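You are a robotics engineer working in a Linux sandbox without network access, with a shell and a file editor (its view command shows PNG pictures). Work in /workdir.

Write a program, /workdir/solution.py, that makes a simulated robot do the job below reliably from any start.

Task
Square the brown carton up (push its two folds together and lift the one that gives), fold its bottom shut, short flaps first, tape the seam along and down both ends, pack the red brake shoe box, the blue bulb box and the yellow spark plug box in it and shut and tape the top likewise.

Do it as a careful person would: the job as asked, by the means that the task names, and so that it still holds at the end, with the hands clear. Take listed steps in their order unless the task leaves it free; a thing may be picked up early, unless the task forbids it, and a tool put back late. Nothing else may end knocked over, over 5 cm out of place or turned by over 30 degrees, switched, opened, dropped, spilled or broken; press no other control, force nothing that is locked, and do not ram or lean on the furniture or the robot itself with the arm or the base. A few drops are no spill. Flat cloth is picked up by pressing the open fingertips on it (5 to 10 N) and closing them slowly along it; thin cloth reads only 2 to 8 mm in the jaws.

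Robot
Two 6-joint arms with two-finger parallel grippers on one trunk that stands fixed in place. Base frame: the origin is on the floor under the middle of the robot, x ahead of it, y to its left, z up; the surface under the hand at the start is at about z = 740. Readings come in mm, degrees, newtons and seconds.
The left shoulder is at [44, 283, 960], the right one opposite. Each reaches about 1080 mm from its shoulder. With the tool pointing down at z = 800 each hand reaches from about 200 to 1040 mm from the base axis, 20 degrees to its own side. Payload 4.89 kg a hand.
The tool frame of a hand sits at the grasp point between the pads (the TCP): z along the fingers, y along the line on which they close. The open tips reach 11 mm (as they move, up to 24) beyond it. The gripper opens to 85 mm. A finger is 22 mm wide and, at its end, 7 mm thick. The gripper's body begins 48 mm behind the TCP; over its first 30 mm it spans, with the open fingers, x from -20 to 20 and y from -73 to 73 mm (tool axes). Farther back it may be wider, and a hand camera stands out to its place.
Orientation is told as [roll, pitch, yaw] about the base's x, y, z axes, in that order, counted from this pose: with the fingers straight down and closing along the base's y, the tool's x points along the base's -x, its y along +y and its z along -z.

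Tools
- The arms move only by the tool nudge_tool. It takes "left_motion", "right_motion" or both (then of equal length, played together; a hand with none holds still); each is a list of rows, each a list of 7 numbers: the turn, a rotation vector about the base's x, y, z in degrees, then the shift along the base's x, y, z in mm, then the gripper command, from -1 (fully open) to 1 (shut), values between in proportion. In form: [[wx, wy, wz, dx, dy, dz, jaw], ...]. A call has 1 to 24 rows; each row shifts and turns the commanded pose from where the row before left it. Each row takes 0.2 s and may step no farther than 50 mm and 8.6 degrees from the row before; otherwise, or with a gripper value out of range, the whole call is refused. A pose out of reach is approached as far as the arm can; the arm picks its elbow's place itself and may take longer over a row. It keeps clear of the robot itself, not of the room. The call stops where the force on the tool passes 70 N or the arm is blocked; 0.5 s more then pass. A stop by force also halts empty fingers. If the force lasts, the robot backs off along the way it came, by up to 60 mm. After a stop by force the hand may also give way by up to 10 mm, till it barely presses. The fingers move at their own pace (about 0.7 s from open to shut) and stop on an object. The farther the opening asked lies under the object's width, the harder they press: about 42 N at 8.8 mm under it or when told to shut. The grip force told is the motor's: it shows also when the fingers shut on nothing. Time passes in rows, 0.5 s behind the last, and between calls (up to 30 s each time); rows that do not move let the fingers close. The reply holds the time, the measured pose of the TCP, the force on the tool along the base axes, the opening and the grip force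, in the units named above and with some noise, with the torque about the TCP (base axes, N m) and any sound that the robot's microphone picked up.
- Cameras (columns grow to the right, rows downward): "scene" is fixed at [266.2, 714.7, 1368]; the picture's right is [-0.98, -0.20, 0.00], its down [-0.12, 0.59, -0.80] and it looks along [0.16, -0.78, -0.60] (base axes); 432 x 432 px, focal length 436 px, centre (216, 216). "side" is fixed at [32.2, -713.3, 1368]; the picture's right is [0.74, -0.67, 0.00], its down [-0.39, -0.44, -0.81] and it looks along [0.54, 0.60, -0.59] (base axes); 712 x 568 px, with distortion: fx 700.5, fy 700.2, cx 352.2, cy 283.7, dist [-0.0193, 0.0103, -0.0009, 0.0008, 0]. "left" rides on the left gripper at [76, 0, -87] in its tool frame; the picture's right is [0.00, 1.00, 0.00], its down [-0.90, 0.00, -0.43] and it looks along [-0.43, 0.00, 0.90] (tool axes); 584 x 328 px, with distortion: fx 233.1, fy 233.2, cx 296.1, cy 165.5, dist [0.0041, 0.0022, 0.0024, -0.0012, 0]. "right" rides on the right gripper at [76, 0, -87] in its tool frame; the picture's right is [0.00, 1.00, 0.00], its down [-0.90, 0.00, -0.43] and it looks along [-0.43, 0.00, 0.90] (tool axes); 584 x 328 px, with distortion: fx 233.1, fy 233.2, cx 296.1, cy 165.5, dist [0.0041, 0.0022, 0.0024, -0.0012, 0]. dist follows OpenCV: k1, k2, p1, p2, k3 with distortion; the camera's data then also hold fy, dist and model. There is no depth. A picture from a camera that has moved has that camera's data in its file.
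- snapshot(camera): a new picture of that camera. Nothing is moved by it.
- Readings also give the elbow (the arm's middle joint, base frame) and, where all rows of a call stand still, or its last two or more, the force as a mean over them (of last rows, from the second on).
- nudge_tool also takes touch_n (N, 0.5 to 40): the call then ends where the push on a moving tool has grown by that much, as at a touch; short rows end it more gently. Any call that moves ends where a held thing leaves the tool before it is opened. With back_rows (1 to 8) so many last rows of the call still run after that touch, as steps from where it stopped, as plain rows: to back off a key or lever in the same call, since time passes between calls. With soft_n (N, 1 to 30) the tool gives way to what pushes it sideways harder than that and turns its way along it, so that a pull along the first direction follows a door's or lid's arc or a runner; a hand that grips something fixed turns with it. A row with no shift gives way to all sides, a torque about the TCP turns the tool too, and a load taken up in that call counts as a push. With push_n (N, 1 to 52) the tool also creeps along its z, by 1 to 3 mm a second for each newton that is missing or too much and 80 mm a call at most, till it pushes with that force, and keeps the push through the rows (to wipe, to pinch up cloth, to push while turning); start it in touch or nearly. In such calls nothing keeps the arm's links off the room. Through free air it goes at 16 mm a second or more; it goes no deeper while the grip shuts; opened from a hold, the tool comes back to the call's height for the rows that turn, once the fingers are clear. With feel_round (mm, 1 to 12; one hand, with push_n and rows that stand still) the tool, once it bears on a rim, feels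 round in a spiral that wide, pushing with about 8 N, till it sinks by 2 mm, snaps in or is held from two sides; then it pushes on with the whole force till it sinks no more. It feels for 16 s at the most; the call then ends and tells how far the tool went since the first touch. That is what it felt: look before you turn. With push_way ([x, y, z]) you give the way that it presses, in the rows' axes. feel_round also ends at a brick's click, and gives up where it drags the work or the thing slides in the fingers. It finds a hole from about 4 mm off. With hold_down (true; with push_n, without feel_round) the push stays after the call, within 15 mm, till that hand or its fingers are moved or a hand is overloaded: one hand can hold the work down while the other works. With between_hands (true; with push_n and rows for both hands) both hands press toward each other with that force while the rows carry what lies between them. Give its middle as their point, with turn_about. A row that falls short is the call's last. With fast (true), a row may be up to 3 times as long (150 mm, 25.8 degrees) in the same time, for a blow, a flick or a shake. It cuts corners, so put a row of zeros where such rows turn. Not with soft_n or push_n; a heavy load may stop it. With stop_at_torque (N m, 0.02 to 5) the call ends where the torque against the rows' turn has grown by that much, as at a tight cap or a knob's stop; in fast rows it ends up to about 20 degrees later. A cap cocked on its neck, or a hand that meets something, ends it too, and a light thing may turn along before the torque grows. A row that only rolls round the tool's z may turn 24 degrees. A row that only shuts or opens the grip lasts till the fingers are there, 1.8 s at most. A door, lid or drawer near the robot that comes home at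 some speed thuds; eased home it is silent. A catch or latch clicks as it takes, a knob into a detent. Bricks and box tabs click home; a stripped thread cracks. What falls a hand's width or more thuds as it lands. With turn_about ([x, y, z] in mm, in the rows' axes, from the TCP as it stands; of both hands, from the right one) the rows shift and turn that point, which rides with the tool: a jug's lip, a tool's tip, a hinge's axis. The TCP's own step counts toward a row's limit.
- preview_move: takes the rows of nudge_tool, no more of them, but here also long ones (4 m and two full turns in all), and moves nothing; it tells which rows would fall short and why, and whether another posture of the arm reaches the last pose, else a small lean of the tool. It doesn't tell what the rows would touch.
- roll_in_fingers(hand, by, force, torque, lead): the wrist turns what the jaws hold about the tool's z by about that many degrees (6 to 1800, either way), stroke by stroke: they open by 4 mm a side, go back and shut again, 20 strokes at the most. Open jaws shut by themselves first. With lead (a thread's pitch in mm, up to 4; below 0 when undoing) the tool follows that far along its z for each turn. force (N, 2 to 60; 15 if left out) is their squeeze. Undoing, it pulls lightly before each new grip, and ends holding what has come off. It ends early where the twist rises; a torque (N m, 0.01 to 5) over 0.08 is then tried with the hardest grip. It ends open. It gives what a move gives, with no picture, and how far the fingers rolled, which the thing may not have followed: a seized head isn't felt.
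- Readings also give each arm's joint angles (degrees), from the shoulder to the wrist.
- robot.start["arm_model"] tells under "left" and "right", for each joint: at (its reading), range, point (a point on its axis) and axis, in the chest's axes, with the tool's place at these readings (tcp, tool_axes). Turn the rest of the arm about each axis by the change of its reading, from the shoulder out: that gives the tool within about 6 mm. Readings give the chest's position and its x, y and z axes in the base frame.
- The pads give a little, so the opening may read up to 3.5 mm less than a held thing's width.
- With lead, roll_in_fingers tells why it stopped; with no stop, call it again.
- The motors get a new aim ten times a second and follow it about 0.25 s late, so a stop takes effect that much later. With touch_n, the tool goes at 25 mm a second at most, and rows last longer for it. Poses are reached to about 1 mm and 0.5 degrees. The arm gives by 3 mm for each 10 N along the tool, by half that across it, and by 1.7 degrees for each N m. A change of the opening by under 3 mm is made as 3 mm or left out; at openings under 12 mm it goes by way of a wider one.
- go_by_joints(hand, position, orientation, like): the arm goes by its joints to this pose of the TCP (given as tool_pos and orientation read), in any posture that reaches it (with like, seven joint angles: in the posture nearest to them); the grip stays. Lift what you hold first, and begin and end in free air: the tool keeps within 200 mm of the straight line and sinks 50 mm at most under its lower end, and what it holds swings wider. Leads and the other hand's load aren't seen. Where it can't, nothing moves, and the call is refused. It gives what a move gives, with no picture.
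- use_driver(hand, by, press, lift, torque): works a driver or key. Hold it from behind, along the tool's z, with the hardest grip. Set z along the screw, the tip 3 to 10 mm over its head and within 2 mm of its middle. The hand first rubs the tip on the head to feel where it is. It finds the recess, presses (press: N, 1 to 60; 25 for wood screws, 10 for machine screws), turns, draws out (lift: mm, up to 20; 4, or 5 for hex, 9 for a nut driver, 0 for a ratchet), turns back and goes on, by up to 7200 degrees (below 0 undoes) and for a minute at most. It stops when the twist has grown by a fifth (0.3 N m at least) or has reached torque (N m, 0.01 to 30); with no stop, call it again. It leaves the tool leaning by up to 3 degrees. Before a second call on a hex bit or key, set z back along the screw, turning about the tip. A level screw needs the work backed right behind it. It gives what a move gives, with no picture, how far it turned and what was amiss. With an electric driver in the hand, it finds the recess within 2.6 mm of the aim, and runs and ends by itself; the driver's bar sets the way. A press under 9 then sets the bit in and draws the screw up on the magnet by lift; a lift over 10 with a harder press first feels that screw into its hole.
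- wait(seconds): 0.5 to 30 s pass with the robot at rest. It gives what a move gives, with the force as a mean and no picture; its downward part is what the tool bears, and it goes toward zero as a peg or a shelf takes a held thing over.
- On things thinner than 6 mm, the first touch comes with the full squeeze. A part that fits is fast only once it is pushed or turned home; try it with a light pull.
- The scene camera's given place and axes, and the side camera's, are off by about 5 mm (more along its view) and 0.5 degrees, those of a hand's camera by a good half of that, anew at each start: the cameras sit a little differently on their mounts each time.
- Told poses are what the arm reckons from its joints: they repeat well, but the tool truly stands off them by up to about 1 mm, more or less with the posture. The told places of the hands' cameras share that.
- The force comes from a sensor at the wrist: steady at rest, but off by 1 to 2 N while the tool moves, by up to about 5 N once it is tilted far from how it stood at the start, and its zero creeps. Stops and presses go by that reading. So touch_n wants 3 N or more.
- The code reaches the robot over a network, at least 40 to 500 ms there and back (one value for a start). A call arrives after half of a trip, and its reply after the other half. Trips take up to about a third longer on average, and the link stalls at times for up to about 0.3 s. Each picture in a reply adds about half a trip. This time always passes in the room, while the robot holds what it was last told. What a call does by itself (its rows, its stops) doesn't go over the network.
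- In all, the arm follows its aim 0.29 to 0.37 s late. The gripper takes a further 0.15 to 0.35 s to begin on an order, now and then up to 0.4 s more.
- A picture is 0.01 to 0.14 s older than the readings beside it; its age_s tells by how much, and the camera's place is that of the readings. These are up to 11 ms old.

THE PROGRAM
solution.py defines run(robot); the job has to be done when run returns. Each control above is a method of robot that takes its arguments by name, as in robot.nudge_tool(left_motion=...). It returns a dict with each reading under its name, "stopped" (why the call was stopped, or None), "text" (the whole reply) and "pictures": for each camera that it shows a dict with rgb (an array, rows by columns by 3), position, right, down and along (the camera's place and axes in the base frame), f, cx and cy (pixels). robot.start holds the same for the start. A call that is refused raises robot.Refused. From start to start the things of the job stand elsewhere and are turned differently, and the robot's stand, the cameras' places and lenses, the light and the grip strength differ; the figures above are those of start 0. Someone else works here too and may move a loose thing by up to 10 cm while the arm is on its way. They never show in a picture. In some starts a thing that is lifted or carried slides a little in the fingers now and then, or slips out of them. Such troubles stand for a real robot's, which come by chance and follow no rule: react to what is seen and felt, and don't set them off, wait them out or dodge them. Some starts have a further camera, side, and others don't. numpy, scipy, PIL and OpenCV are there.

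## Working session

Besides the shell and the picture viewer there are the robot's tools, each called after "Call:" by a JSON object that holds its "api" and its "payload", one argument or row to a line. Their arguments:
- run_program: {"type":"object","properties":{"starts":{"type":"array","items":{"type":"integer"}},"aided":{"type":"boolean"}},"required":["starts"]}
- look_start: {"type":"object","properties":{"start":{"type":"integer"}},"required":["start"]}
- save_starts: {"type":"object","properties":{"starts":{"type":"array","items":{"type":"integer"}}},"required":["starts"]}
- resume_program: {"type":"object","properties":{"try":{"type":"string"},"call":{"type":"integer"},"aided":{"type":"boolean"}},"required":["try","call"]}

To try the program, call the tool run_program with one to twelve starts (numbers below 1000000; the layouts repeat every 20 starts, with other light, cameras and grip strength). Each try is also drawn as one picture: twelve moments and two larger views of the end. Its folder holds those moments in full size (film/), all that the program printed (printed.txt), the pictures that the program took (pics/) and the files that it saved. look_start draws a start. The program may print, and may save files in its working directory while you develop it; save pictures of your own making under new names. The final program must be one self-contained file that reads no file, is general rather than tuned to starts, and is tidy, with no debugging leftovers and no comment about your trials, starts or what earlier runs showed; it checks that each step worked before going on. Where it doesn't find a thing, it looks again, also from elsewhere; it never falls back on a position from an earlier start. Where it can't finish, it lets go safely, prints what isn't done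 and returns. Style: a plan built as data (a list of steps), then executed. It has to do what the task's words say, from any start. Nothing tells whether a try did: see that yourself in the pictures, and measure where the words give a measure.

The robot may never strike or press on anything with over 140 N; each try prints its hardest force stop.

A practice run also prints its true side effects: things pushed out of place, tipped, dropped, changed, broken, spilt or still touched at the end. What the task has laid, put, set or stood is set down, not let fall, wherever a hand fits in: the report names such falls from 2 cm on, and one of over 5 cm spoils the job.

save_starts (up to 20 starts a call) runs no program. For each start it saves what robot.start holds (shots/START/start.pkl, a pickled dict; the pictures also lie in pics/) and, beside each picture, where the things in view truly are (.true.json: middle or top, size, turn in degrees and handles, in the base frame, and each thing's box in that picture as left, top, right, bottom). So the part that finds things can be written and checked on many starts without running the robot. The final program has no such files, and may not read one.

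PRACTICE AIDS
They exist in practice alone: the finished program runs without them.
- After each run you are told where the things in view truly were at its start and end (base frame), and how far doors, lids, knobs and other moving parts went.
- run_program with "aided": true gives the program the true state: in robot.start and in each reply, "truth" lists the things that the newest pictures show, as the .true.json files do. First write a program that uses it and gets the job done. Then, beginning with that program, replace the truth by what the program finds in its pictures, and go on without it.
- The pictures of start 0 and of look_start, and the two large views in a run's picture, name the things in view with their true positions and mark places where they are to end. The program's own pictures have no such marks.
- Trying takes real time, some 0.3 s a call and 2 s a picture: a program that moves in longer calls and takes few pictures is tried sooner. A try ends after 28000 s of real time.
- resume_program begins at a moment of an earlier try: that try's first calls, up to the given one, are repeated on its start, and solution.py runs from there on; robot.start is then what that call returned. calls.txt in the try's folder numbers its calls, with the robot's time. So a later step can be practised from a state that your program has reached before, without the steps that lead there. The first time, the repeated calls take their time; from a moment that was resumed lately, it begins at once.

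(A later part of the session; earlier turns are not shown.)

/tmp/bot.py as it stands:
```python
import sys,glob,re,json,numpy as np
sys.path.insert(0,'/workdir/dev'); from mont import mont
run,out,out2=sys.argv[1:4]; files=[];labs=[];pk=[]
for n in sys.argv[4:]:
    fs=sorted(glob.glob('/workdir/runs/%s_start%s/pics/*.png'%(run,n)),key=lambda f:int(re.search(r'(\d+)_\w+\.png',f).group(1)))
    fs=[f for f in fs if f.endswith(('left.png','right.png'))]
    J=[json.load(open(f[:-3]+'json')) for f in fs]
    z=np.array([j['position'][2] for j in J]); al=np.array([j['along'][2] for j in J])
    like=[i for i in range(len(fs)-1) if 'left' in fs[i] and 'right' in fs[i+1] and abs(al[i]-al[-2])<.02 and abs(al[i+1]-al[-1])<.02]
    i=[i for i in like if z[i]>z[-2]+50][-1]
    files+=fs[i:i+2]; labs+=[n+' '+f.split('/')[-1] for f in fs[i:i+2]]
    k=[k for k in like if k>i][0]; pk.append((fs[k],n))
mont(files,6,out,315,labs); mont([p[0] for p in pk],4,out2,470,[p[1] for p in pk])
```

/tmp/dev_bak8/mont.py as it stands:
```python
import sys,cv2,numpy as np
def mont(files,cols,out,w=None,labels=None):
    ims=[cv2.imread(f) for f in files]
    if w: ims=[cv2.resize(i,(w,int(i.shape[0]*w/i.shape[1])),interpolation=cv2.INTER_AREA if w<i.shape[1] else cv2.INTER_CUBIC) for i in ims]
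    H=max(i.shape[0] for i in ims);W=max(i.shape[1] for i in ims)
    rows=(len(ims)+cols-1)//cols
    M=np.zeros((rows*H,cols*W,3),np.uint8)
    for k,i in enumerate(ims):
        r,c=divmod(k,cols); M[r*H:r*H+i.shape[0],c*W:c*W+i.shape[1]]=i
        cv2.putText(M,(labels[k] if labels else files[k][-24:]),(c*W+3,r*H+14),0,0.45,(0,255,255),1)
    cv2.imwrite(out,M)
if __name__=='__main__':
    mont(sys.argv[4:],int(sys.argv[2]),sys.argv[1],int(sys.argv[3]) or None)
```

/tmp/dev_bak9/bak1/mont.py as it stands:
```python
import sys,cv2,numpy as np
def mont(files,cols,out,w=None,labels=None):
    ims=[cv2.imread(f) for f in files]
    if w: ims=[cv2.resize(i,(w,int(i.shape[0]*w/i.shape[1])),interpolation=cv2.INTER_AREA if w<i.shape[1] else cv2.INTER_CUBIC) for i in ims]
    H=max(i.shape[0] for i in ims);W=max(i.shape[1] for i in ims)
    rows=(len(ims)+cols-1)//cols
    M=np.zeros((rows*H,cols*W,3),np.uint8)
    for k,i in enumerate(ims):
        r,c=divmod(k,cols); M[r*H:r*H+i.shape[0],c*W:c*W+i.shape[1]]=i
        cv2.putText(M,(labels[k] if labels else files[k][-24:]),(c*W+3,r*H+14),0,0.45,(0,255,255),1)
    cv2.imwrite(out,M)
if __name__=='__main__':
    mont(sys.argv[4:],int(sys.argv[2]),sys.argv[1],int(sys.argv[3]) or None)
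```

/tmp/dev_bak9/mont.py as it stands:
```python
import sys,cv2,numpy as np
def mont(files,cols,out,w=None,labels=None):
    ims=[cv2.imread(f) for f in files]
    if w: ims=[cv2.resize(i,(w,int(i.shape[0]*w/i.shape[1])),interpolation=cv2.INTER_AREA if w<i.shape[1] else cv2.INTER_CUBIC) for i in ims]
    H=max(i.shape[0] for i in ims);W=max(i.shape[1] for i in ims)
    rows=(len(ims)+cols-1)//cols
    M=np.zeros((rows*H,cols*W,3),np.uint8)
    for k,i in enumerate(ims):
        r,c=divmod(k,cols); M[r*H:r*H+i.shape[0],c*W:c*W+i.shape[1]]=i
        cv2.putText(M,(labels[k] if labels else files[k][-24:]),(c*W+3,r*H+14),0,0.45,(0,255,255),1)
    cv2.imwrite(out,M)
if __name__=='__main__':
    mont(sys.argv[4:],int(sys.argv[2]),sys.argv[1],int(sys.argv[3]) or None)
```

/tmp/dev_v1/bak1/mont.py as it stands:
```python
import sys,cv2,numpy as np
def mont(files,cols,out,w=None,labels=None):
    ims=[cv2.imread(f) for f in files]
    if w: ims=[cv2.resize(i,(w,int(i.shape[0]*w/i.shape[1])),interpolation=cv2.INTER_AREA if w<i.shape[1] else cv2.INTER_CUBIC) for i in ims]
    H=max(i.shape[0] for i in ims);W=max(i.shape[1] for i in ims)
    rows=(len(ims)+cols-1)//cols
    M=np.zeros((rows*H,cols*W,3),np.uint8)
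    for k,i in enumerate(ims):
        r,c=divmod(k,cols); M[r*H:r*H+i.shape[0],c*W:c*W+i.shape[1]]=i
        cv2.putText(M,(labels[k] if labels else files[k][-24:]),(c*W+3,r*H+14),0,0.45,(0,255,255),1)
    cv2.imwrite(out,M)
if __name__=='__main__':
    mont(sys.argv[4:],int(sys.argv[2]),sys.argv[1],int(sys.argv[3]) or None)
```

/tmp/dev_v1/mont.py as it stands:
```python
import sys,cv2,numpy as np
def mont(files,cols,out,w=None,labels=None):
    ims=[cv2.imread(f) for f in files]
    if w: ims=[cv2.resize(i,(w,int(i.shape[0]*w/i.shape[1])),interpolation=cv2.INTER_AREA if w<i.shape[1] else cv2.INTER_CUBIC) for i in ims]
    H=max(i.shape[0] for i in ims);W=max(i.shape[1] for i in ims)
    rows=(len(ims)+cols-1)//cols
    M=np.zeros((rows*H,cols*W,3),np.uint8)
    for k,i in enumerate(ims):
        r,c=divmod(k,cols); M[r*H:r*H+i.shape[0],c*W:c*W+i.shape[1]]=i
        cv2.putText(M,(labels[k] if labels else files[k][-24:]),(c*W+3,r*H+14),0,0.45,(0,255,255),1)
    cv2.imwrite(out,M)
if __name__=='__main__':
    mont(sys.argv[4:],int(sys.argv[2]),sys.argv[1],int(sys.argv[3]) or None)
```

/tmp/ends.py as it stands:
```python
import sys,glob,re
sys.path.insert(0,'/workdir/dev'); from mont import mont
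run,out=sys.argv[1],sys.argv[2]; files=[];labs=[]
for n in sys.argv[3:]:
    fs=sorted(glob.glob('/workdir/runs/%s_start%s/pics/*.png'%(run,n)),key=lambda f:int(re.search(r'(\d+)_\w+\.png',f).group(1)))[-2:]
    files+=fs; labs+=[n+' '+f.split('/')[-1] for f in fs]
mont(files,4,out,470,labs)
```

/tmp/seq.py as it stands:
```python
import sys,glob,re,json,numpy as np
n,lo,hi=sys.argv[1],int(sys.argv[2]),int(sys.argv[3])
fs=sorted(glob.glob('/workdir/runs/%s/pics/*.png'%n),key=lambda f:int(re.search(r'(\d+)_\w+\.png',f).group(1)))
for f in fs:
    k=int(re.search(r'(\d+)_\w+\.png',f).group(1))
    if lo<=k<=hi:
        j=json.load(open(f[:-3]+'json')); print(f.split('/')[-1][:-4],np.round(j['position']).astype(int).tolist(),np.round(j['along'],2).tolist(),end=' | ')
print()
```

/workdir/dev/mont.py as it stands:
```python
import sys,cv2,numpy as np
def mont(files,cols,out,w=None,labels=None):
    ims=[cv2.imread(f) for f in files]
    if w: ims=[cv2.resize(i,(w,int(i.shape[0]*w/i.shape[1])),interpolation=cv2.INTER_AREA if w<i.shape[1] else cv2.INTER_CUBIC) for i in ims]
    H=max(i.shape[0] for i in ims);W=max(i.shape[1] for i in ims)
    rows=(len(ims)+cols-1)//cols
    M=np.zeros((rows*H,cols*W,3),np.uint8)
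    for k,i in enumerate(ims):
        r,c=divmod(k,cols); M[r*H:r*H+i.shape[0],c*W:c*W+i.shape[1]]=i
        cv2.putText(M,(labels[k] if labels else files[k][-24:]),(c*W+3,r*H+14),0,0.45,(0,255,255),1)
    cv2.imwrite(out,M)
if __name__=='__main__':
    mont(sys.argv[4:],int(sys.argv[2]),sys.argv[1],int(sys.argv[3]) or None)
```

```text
truly, at the end (base frame, mm): brown carton middle [497.0, -322.0, 792.0], turned -127.0 degrees; red brake shoe box middle [450.0, -222.0, 765.0], turned 177.0 degrees; brown carton inside top [428.0, -271.0, 748.0], turned -127.0 degrees; blue bulb box middle [377.0, -309.0, 769.0], turned 106.0 degrees; brown carton right top flap middle [379.0, -335.0, 839.0], turned to 90.0 degrees (shut 90.0, open 0.0); brown carton front top flap middle [463.0, -297.0, 843.0], turned to 90.3 degrees (shut 90.0, open 0.0); red tape gun middle [440.0, -565.0, 769.0], turned -3.0 degrees; brown carton right wall middle [354.0, -370.0, 792.0], turned to 88.6 degrees (shut 90.0, open 0.0); brown carton back top flap middle [390.0, -248.0, 843.0], turned to 90.3 degrees (shut 90.0, open 0.0); spares board middle [434.0, 141.0, 749.0], turned -106.0 degrees; brown carton right bottom flap middle [379.0, -335.0, 745.0], turned to 89.8 degrees (shut 90.0, open 0.0); brown carton left top flap middle [474.0, -209.0, 839.0], turned to 90.0 degrees (shut 90.0, open 0.0)
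truly, parts that move: brown carton back top flap turns from 90 (shut) to 0 (open) degrees: 0 at the start, -0.3 to 90.3 on the way, 90.3 at the end; brown carton right top flap turns from 90 (shut) to 0 (open) degrees: -0 at the start, -0 to 120 on the way, 90 at the end; brown carton left top flap turns from 90 (shut) to 0 (open) degrees: 0 at the start, 0 to 119.1 on the way, 90 at the end; brown carton front top flap turns from 90 (shut) to 0 (open) degrees: 0 at the start, -1.2 to 90.3 on the way, 90.3 at the end; brown carton right wall turns from 90 (shut) to 0 (open) degrees: 2 at the start, 2 to 135 on the way, 88.6 at the end; brown carton back wall turns from 90 (shut) to 0 (open) degrees: 178 at the start, 45 to 178 on the way, 91.4 at the end; brown carton right bottom flap turns from 90 (shut) to 0 (open) degrees: -0 at the start, -0 to 149.4 on the way, 89.8 at the end; brown carton back bottom flap turns from 90 (shut) to 0 (open) degrees: 0 at the start, 0 to 90.3 on the way, 90 at the end
Could not stand it upright: a move was stopped: a pose was out of reach.
The carton is packed, shut and taped.

start 222: the program ran to its end; ended at 887 s after 440 calls; force stops 0; side effects: none; picture: runs/075_start222/film.png
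truly, at the start (base frame, mm): brown carton middle [583.0, -195.0, 742.0], turned -66.0 degrees; red brake shoe box middle [582.0, 99.0, 776.0], turned 121.0 degrees; brown carton inside top [543.0, -213.0, 828.0], turned -66.0 degrees; blue bulb box middle [662.0, 141.0, 780.0], turned 118.0 degrees; yellow spark plug box middle [737.0, 180.0, 771.0], turned 114.0 degrees; brown carton back bottom flap middle [568.0, -388.0, 752.0], turned to 0.0 degrees (shut 90.0, open 0.0); brown carton back wall middle [654.0, -349.0, 752.0], turned to 178.0 degrees (shut 90.0, open 0.0); red tape gun middle [667.0, -613.0, 769.0], turned 0.0 degrees; brown carton back top flap middle [739.0, -310.0, 752.0], turned to 0.0 degrees (shut 90.0, open 0.0); spares board middle [662.0, 141.0, 749.0], turned 118.0 degrees; brown carton front bottom flap middle [498.0, -234.0, 742.0], turned to 0.0 degrees (shut 90.0, open 0.0); brown carton left bottom flap middle [487.0, -200.0, 749.0], turned to 0.0 degrees (shut 90.0, open 0.0); brown carton left wall middle [569.0, -163.0, 749.0], turned to 2.0 degrees (shut 90.0, open 0.0); brown carton front top flap middle [669.0, -156.0, 742.0], turned to 0.0 degrees (shut 90.0, open 0.0); brown carton left top flap middle [651.0, -125.0, 749.0], turned to 0.0 degrees (shut 90.0, open 0.0)
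truly, at the end (base frame, mm): brown carton middle [615.0, -178.0, 792.0], turned -162.0 degrees; red brake shoe box middle [639.0, -91.0, 765.0], turned 73.0 degrees; brown carton inside top [587.0, -95.0, 748.0], turned -162.0 degrees; blue bulb box middle [539.0, -135.0, 769.0], turned 144.0 degrees; yellow spark plug box middle [578.0, -62.0, 761.0], turned -118.0 degrees
truly, parts that move: brown carton back bottom flap turns from 90 (shut) to 0 (open) degrees: 0 at the start, 0 to 90.3 on the way, 90 at the end; brown carton back wall turns from 90 (shut) to 0 (open) degrees: 178 at the start, 45 to 178 on the way, 91.3 at the end; brown carton back top flap turns from 90 (shut) to 0 (open) degrees: 0 at the start, -0.1 to 90.3 on the way, 90.3 at the end; brown carton front bottom flap turns from 90 (shut) to 0 (open) degrees: 0 at the start, 0 to 90.3 on the way, 90 at the end; brown carton left bottom flap turns from 90 (shut) to 0 (open) degrees: 0 at the start, 0 to 148.1 on the way, 89.8 at the end; brown carton left wall turns from 90 (shut) to 0 (open) degrees: 2 at the start, 2 to 135 on the way, 88.7 at the end; brown carton front top flap turns from 90 (shut) to 0 (open) degrees: 0 at the start, -0.3 to 90.3 on the way, 90.3 at the end; brown carton left top flap turns from 90 (shut) to 0 (open) degrees: 0 at the start, 0 to 118.4 on the way, 90 at the end
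The carton is packed, shut and taped.

start 223: the program ran to its end; ended at 825 s after 433 calls; force stops 0; side effects: none; picture: runs/075_start223/film.png
truly, at the start (base frame, mm): red brake shoe box middle [378.0, 136.0, 776.0], turned 96.0 degrees; brown carton inside top [336.0, -115.0, 828.0], turned -90.0 degrees; blue bulb box middle [468.0, 139.0, 780.0], turned 92.0 degrees; yellow spark plug box middle [553.0, 142.0, 771.0], turned 89.0 degrees; water tub middle [766.0, 300.0, 767.0], turned -90.0 degrees; spares board middle [468.0, 139.0, 749.0], turned 92.0 degrees; brown carton back top flap middle [475.0, -285.0, 752.0], turned to 0.0 degrees (shut 90.0, open 0.0); carton leaflet middle [836.0, -200.0, 873.0], turned -90.0 degrees; brown carton right top flap middle [471.0, -320.0, 745.0], turned to -0.0 degrees (shut 90.0, open 0.0); brown carton back wall middle [381.0, -285.0, 752.0], turned to 178.0 degrees (shut 90.0, open 0.0); brown carton right wall middle [381.0, -320.0, 745.0], turned to 2.0 degrees (shut 90.0, open 0.0); red tape gun middle [411.0, -540.0, 769.0], turned 0.0 degrees; brown carton front top flap middle [475.0, -115.0, 742.0], turned to 0.0 degrees (shut 90.0, open 0.0); brown carton left top flap middle [471.0, -80.0, 749.0], turned to 0.0 degrees (shut 90.0, open 0.0)
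truly, at the end (base frame, mm): brown carton middle [491.0, -310.0, 792.0], turned -126.0 degrees; red brake shoe box middle [442.0, -209.0, 765.0], turned -2.0 degrees; brown carton inside top [421.0, -259.0, 748.0], turned -126.0 degrees; blue bulb box middle [372.0, -292.0, 769.0], turned -74.0 degrees; yellow spark plug box middle [452.0, -279.0, 761.0], turned 12.0 degrees; brown carton right top flap middle [373.0, -323.0, 839.0], turned to 90.0 degrees (shut 90.0, open 0.0); red tape gun middle [406.0, -540.0, 769.0], turned -1.0 degrees; brown carton front top flap middle [456.0, -285.0, 843.0], turned to 90.3 degrees (shut 90.0, open 0.0); brown carton right wall middle [348.0, -359.0, 792.0], turned to 88.8 degrees (shut 90.0, open 0.0); brown carton back top flap middle [384.0, -236.0, 843.0], turned to 90.3 degrees (shut 90.0, open 0.0); spares board middle [468.0, 139.0, 749.0], turned 92.0 degrees
truly, parts that move: brown carton back top flap turns from 90 (shut) to 0 (open) degrees: 0 at the start, 0 to 90.3 on the way, 90.3 at the end; brown carton right top flap turns from 90 (shut) to 0 (open) degrees: -0 at the start, -0 to 118.9 on the way, 90 at the end; brown carton back wall turns from 90 (shut) to 0 (open) degrees: 178 at the start, 45 to 178 on the way, 91.2 at the end; brown carton right wall turns from 90 (shut) to 0 (open) degrees: 2 at the start, 2 to 135 on the way, 88.8 at the end; brown carton front top flap turns from 90 (shut) to 0 (open) degrees: 0 at the start, -1 to 90.3 on the way, 90.3 at the end; brown carton left top flap turns from 90 (shut) to 0 (open) degrees: 0 at the start, 0 to 120.2 on the way, 90 at the end; brown carton back bottom flap turns from 90 (shut) to 0 (open) degrees: 0 at the start, 0 to 90.3 on the way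, 90 at the end; brown carton right bottom flap turns from 90 (shut) to 0 (open) degrees: -0 at the start, -0 to 148.7 on the way, 89.8 at the end
The carton is packed, shut and taped.
```

```bash
cd /workdir && ls /tmp/ends.py /tmp/bot.py /tmp/seq.py && python3 /tmp/ends.py 075 /tmp/top1.png 212 213 214 215 216 217 && python3 /tmp/ends.py 075 /tmp/top2.png 218 219 220 221 222 223 && python3 /tmp/bot.py 075 /tmp/b1.png /tmp/p1.png $(seq 212 223); ls -la /tmp/*.png | tail -8; wc solution.py
```

```text
/tmp/bot.py
/tmp/ends.py
/tmp/seq.py
-rw-r--r-- 1 agent agent  973795 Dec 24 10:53 /tmp/a.png
-rw-r--r-- 1 agent agent 1406889 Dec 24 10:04 /tmp/b.png
-rw-r--r-- 1 agent agent 2008002 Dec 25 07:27 /tmp/b1.png
-rw-r--r-- 1 agent agent 2394728 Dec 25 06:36 /tmp/m.png
-rw-r--r-- 1 agent agent 1789279 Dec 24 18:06 /tmp/m1.png
-rw-r--r-- 1 agent agent 1974226 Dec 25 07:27 /tmp/p1.png
-rw-r--r-- 1 agent agent 1950184 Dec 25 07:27 /tmp/top1.png
-rw-r--r-- 1 agent agent 1980118 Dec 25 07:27 /tmp/top2.png
  2050  12676 101548 solution.py
```

View /tmp/top1.png

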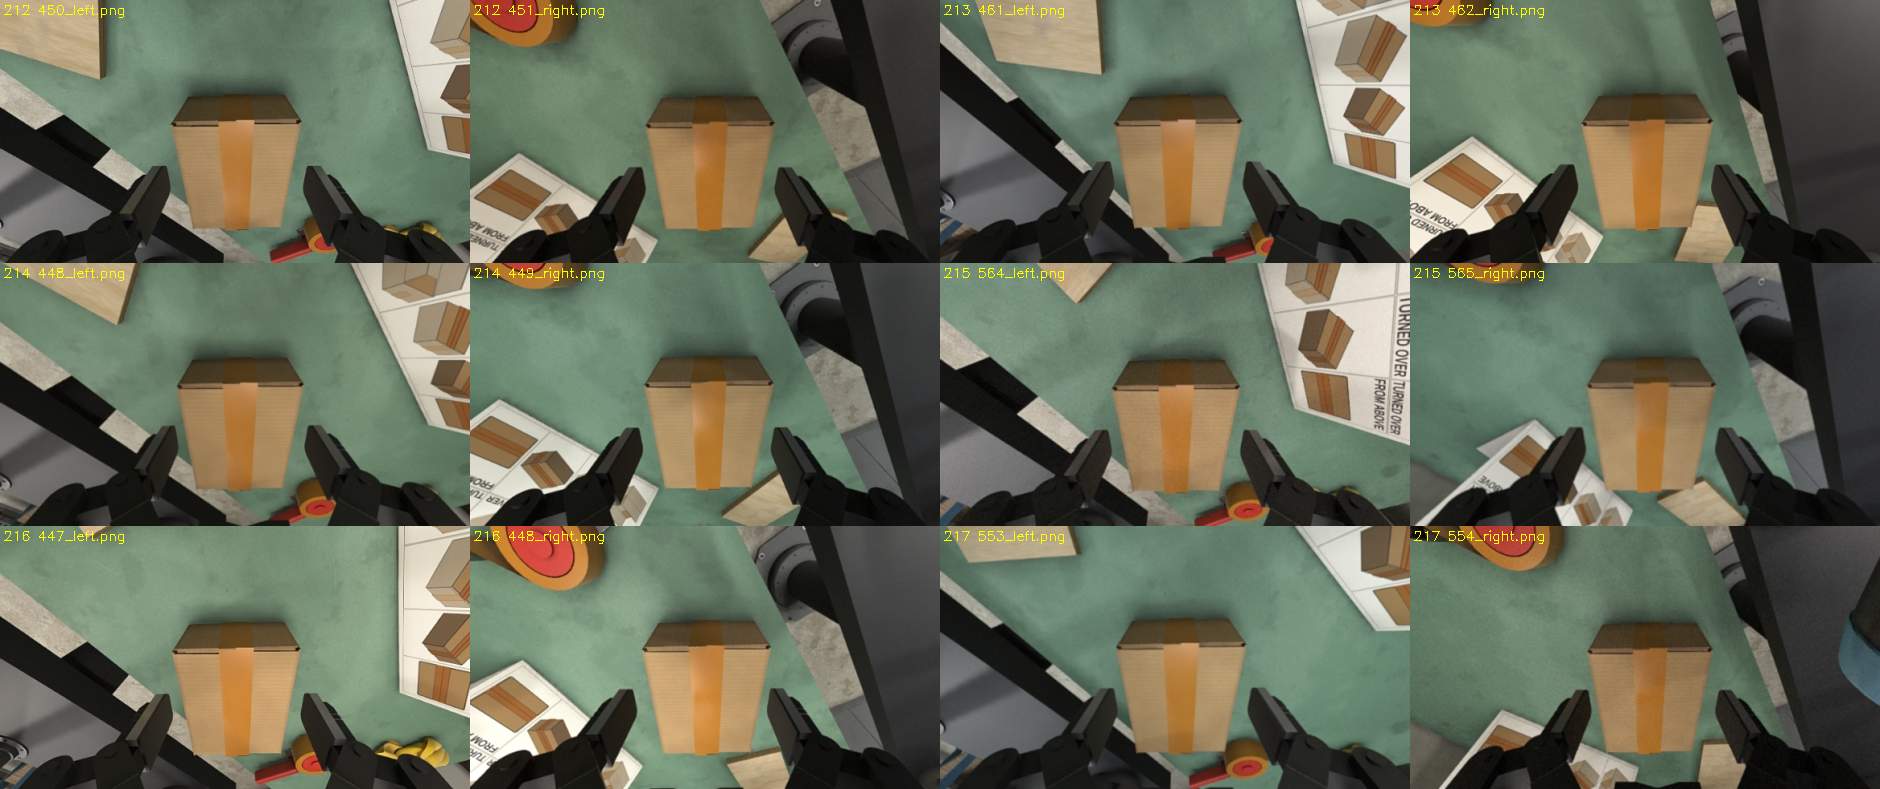

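View /tmp/top2.png

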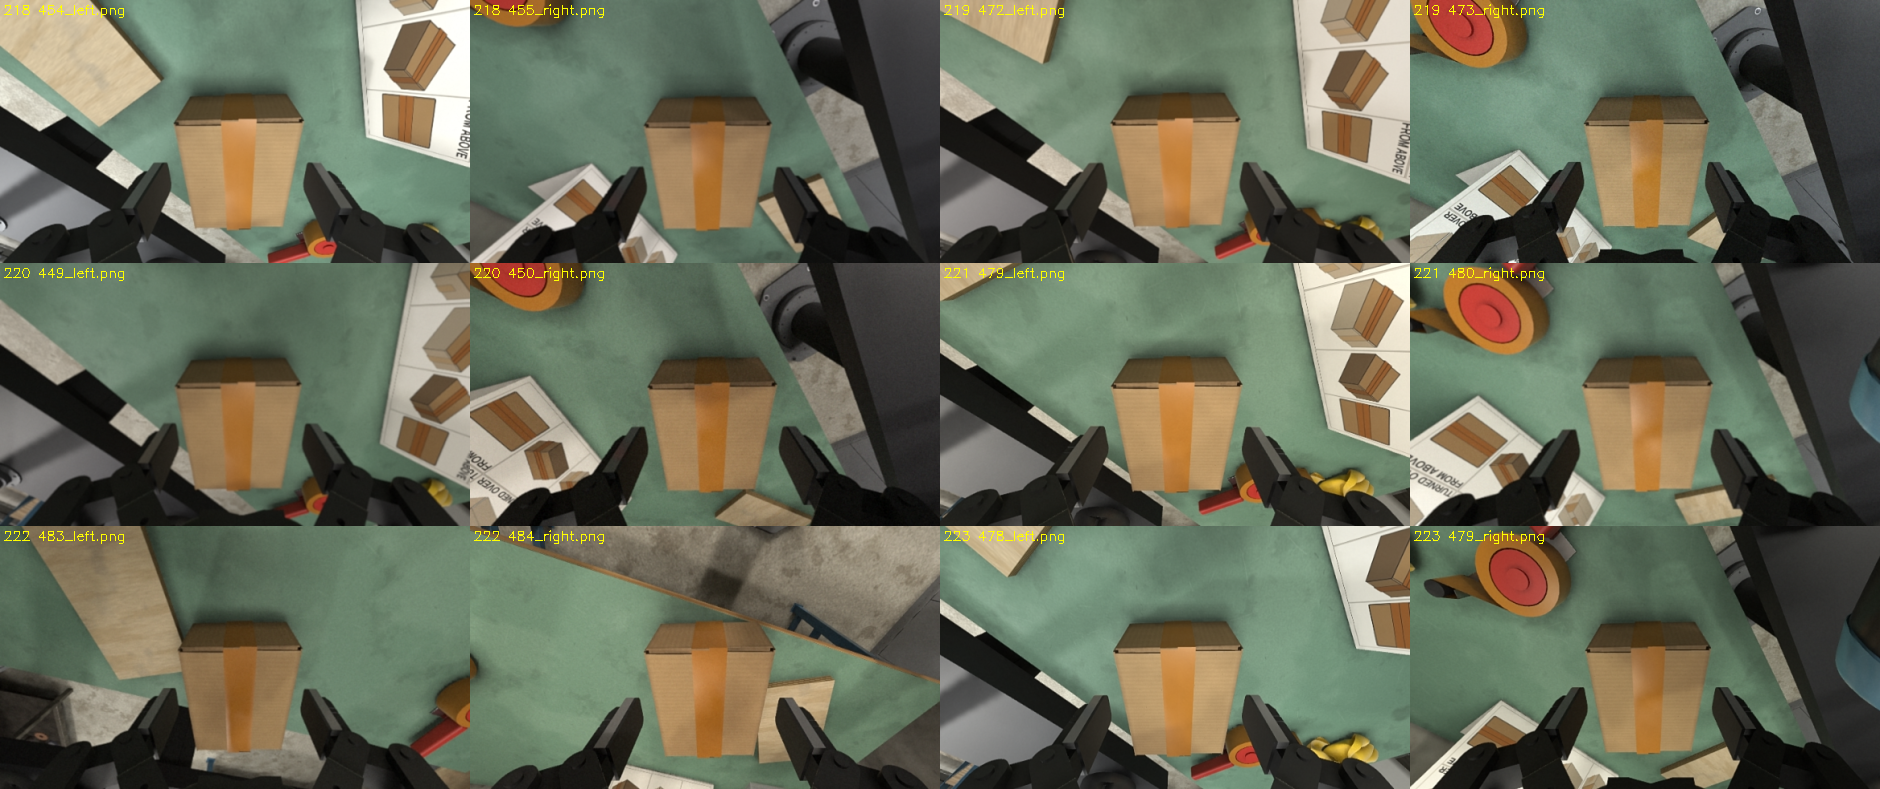

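View /tmp/b1.png

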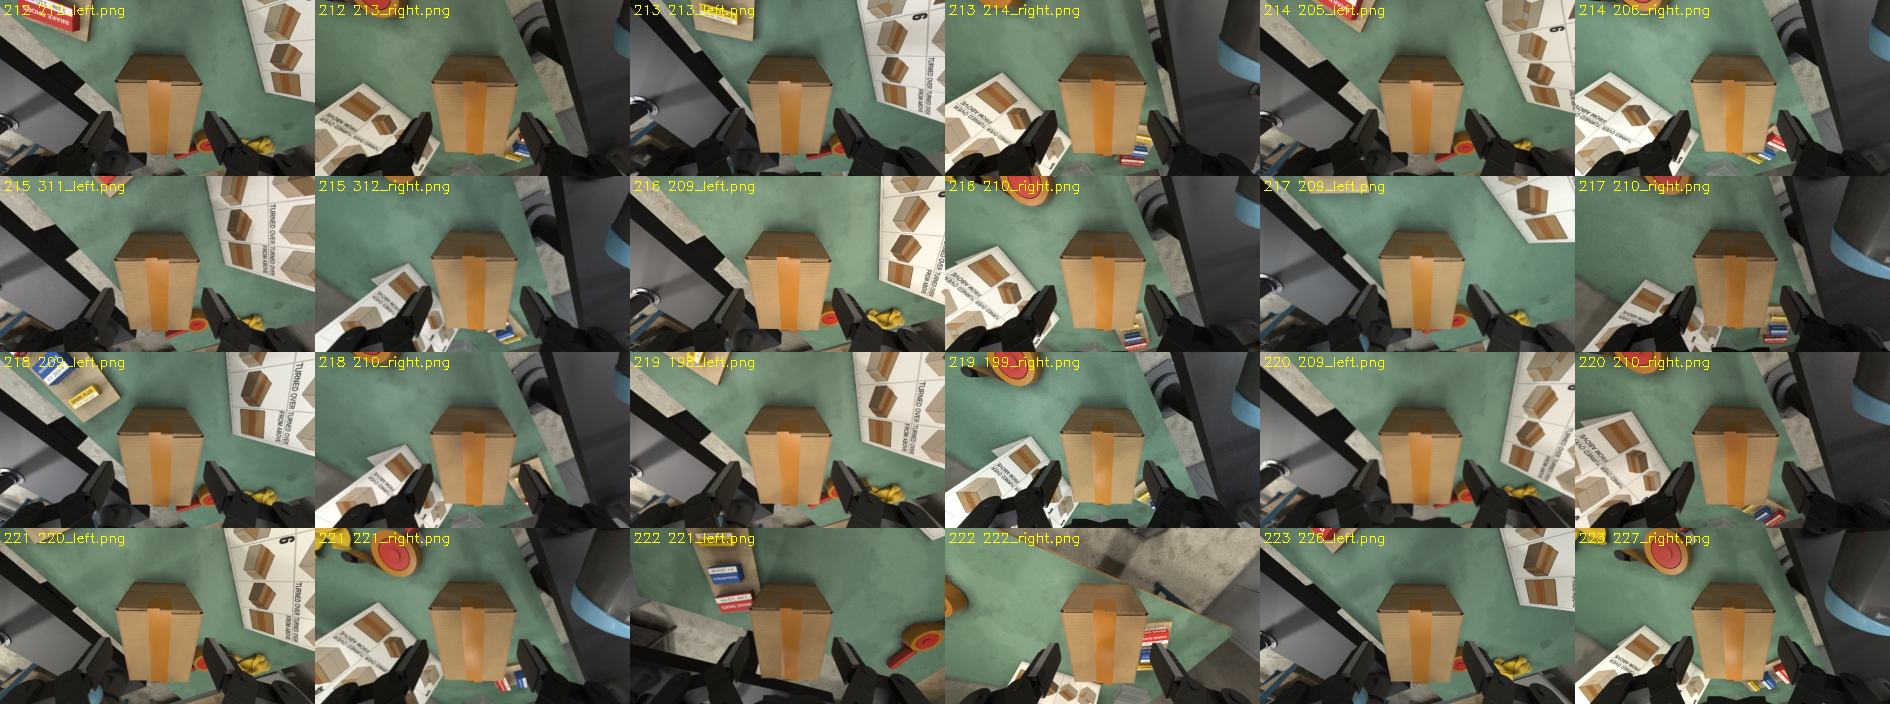

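View /tmp/p1.png

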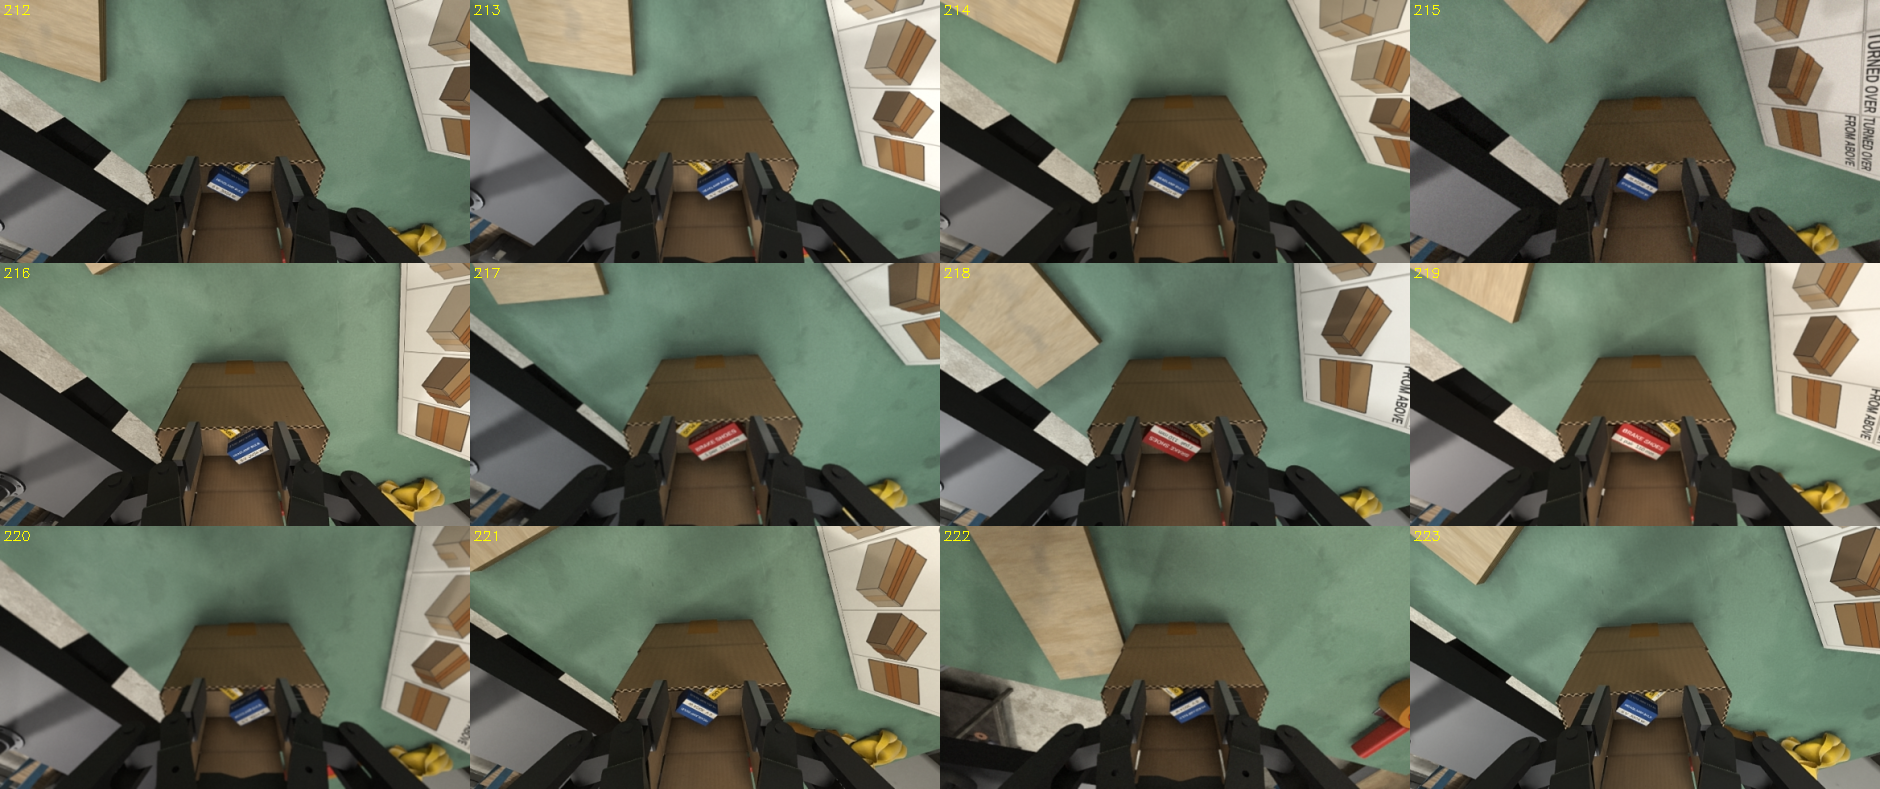

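```bash
cd /workdir && cat /tmp/bot.py; cat /tmp/seq.py; for s in 212 214 215; do echo == $s; cat runs/075_start$s/printed.txt | head -60; done
```

```text
import sys,glob,re,json,numpy as np
sys.path.insert(0,'/workdir/dev'); from mont import mont
run,out,out2=sys.argv[1:4]; files=[];labs=[];pk=[]
for n in sys.argv[4:]:
    fs=sorted(glob.glob('/workdir/runs/%s_start%s/pics/*.png'%(run,n)),key=lambda f:int(re.search(r'(\d+)_\w+\.png',f).group(1)))
    fs=[f for f in fs if f.endswith(('left.png','right.png'))]
    J=[json.load(open(f[:-3]+'json')) for f in fs]
    z=np.array([j['position'][2] for j in J]); al=np.array([j['along'][2] for j in J])
    like=[i for i in range(len(fs)-1) if 'left' in fs[i] and 'right' in fs[i+1] and abs(al[i]-al[-2])<.02 and abs(al[i+1]-al[-1])<.02]
    i=[i for i in like if z[i]>z[-2]+50][-1]
    files+=fs[i:i+2]; labs+=[n+' '+f.split('/')[-1] for f in fs[i:i+2]]
    k=[k for k in like if k>i][0]; pk.append((fs[k],n))
mont(files,6,out,315,labs); mont([p[0] for p in pk],4,out2,470,[p[1] for p in pk])
import sys,glob,re,json,numpy as np
n,lo,hi=sys.argv[1],int(sys.argv[2]),int(sys.argv[3])
fs=sorted(glob.glob('/workdir/runs/%s/pics/*.png'%n),key=lambda f:int(re.search(r'(\d+)_\w+\.png',f).group(1)))
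for f in fs:
    k=int(re.search(r'(\d+)_\w+\.png',f).group(1))
    if lo<=k<=hi:
        j=json.load(open(f[:-3]+'json')); print(f.split('/')[-1][:-4],np.round(j['position']).astype(int).tolist(),np.round(j['along'],2).tolist(),end=' | ')
print()
== 212
The carton is packed, shut and taped.
== 214
The carton is packed, shut and taped.
== 215
Could not tape the bottom: the tape does not cover the seam and both ends.
The carton is packed, shut and taped.
```

```bash
cd /workdir && python3 /tmp/seq.py 075_start212 225 345; echo; python3 /tmp/seq.py 075_start214 220 345; echo; python3 /tmp/seq.py 075_start215 150 230
```

```text
226_left [526, 89, 946] [-0.01, -0.83, -0.56] | 227_right [555, -519, 947] [-0.1, 0.82, -0.56] | 231_left [468, 86, 925] [0.44, -0.8, -0.4] | 232_right [498, -521, 926] [0.36, 0.84, -0.4] | 240_left [569, 91, 878] [-0.35, -0.84, -0.4] | 241_right [599, -516, 879] [-0.44, 0.8, -0.4] | 247_left [463, 85, 874] [0.48, -0.8, -0.37] | 248_right [495, -522, 875] [0.39, 0.84, -0.37] | 255_left [676, -2, 848] [-0.78, -0.45, -0.44] | 256_right [319, -494, 849] [0.19, 0.88, -0.44] | 259_left [334, 179, 979] [0.27, -0.34, -0.9] | 268_left [542, -196, 1082] [-0.43, 0.01, -0.9] | 269_right [319, -494, 849] [0.19, 0.88, -0.44] | 277_left [540, -191, 1082] [-0.43, 0.01, -0.9] | 279_left [410, 236, 989] [0.24, -0.36, -0.9] | 289_left [455, -308, 1093] [-0.13, 0.41, -0.9] | 290_right [319, -494, 849] [0.19, 0.88, -0.44] | 297_left [454, -307, 1093] [-0.13, 0.41, -0.9] | 302_left [570, 146, 975] [-0.22, 0.37, -0.9] | 311_left [398, -251, 1077] [0.42, 0.09, -0.9] | 312_right [319, -494, 849] [0.19, 0.88, -0.44] | 320_left [398, -251, 1077] [0.42, 0.09, -0.9] | 323_left [610, -28, 1069] [-0.31, -0.41, -0.86] | 324_right [318, -415, 1070] [0.31, 0.41, -0.86] | 333_left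 [579, -61, 1063] [-0.36, -0.5, -0.79] | 334_right [347, -383, 1064] [0.36, 0.5, -0.79] | 337_left [289, -96, 1061] [0.49, -0.35, -0.8] | 338_right [638, -347, 1063] [-0.49, 0.35, -0.8] | 

221_left [580, 70, 946] [-0.09, -0.82, -0.56] | 222_right [550, -536, 947] [-0.01, 0.83, -0.56] | 226_left [520, 74, 925] [0.37, -0.84, -0.4] | 227_right [498, -533, 926] [0.43, 0.81, -0.4] | 236_left [624, 68, 878] [-0.44, -0.8, -0.4] | 237_right [595, -538, 880] [-0.36, 0.84, -0.4] | 242_left [512, 74, 874] [0.41, -0.84, -0.36] | 244_right [495, -534, 875] [0.46, 0.81, -0.37] | 252_left [672, 1, 848] [-0.78, -0.45, -0.43] | 253_right [317, -490, 849] [0.19, 0.88, -0.43] | 255_left [394, 195, 980] [0.18, -0.39, -0.9] | 265_left [537, -192, 1082] [-0.43, 0.02, -0.9] | 266_right [317, -490, 849] [0.19, 0.88, -0.43] | 274_left [530, -186, 1082] [-0.43, 0.01, -0.9] | 277_left [480, 236, 990] [0.15, -0.4, -0.9] | 288_left [446, -303, 1093] [-0.13, 0.41, -0.9] | 289_right [317, -490, 849] [0.19, 0.88, -0.43] | 296_left [449, -303, 1092] [-0.14, 0.41, -0.9] | 300_left [617, 111, 974] [-0.14, 0.41, -0.9] | 308_left [390, -248, 1076] [0.42, 0.11, -0.9] | 309_right [317, -490, 849] [0.19, 0.88, -0.43] | 317_left [392, -248, 1077] [0.41, 0.1, -0.9] | 320_left [600, -22, 1069] [-0.3, -0.42, -0.86] | 321_right [317, -413, 1069] [0.31, 0.42, -0.85] | 330_left [566, -53, 1063] [-0.34, -0.51, -0.79] | 331_right [347, -382, 1063] [0.35, 0.51, -0.78] | 335_left [276, -95, 1061] [0.51, -0.34, -0.79] | 336_right [636, -338, 1062] [-0.5, 0.34, -0.8] | 

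159_right [573, -130, 1248] [-0.48, 0.3, -0.82] | 187_right [314, -619, 1092] [-0.14, 0.89, -0.43] | 197_right [358, -537, 1292] [-0.25, 0.69, -0.68] | 201_right [545, -631, 1140] [-0.21, -0.01, -0.98] | 207_right [238, -658, 899] [0.82, 0.08, -0.56] | 212_left [572, -43, 1150] [-0.24, -0.46, -0.86] | 213_right [350, -470, 1152] [0.23, 0.46, -0.86] | 219_left [409, -212, 1054] [0.11, -0.93, -0.34] | 220_right [350, -470, 1152] [0.23, 0.46, -0.86] | 
```

```bash
cd /workdir && A=runs/075_start212/pics B=runs/075_start214/pics C=runs/075_start215/pics; python3 dev/mont.py /tmp/m.png 4 470 $A/259_left.png $A/277_left.png $A/323_left.png $A/324_right.png $B/255_left.png $B/274_left.png $B/320_left.png $B/321_right.png $C/159_right.png $C/187_right.png $C/212_left.png $C/213_right.png; ls runs/075_start215; sed -n 150,215p runs/075_start215/calls.txt | cut -c1-200
```

```text
calls.txt
film
film.png
pics
printed.txt
solution.py
150 306.5 s nudge_tool
151 309.5 s nudge_tool
152 311.2 s nudge_tool
153 313.7 s nudge_tool
154 315.2 s nudge_tool
155 316.7 s nudge_tool
156 320.3 s nudge_tool
157 320.4 s snapshot
158 321.4 s nudge_tool
159 322.5 s wait
160 325.0 s nudge_tool
161 326.0 s nudge_tool
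162 327.3 s nudge_tool
163 328.7 s nudge_tool
164 330.0 s nudge_tool
165 334.0 s nudge_tool
166 334.1 s snapshot
167 335.4 s nudge_tool
168 336.8 s nudge_tool
169 339.6 s nudge_tool
170 339.7 s snapshot
171 345.1 s nudge_tool
172 346.8 s nudge_tool
173 348.4 s nudge_tool
174 350.1 s nudge_tool
175 350.2 s snapshot
176 352.1 s nudge_tool
177 353.2 s nudge_tool
178 356.2 s nudge_tool
179 357.3 s nudge_tool
180 357.5 s snapshot
181 357.6 s snapshot
182 359.0 s wait
183 359.9 s nudge_tool
184 360.9 s nudge_tool
185 363.7 s nudge_tool
186 363.8 s snapshot
187 364.1 s snapshot
188 366.9 s nudge_tool
189 367.9 s nudge_tool
190 369.4 s nudge_tool
191 371.0 s nudge_tool
192 372.6 s nudge_tool
193 374.2 s nudge_tool
194 376.6 s nudge_tool
195 382.1 s nudge_tool
196 383.5 s nudge_tool
197 383.6 s snapshot
198 383.8 s snapshot
199 384.3 s snapshot
200 388.8 s nudge_tool
201 388.9 s snapshot
202 390.1 s nudge_tool
203 392.7 s nudge_tool
204 394.9 s nudge_tool
205 398.4 s nudge_tool
206 401.7 s nudge_tool
207 401.8 s snapshot
208 404.4 s nudge_tool
209 407.0 s nudge_tool
210 408.9 s nudge_tool
211 410.1 s nudge_tool
212 410.1 s snapshot
213 411.6 s nudge_tool
214 412.7 s wait
215 415.3 s nudge_tool
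```

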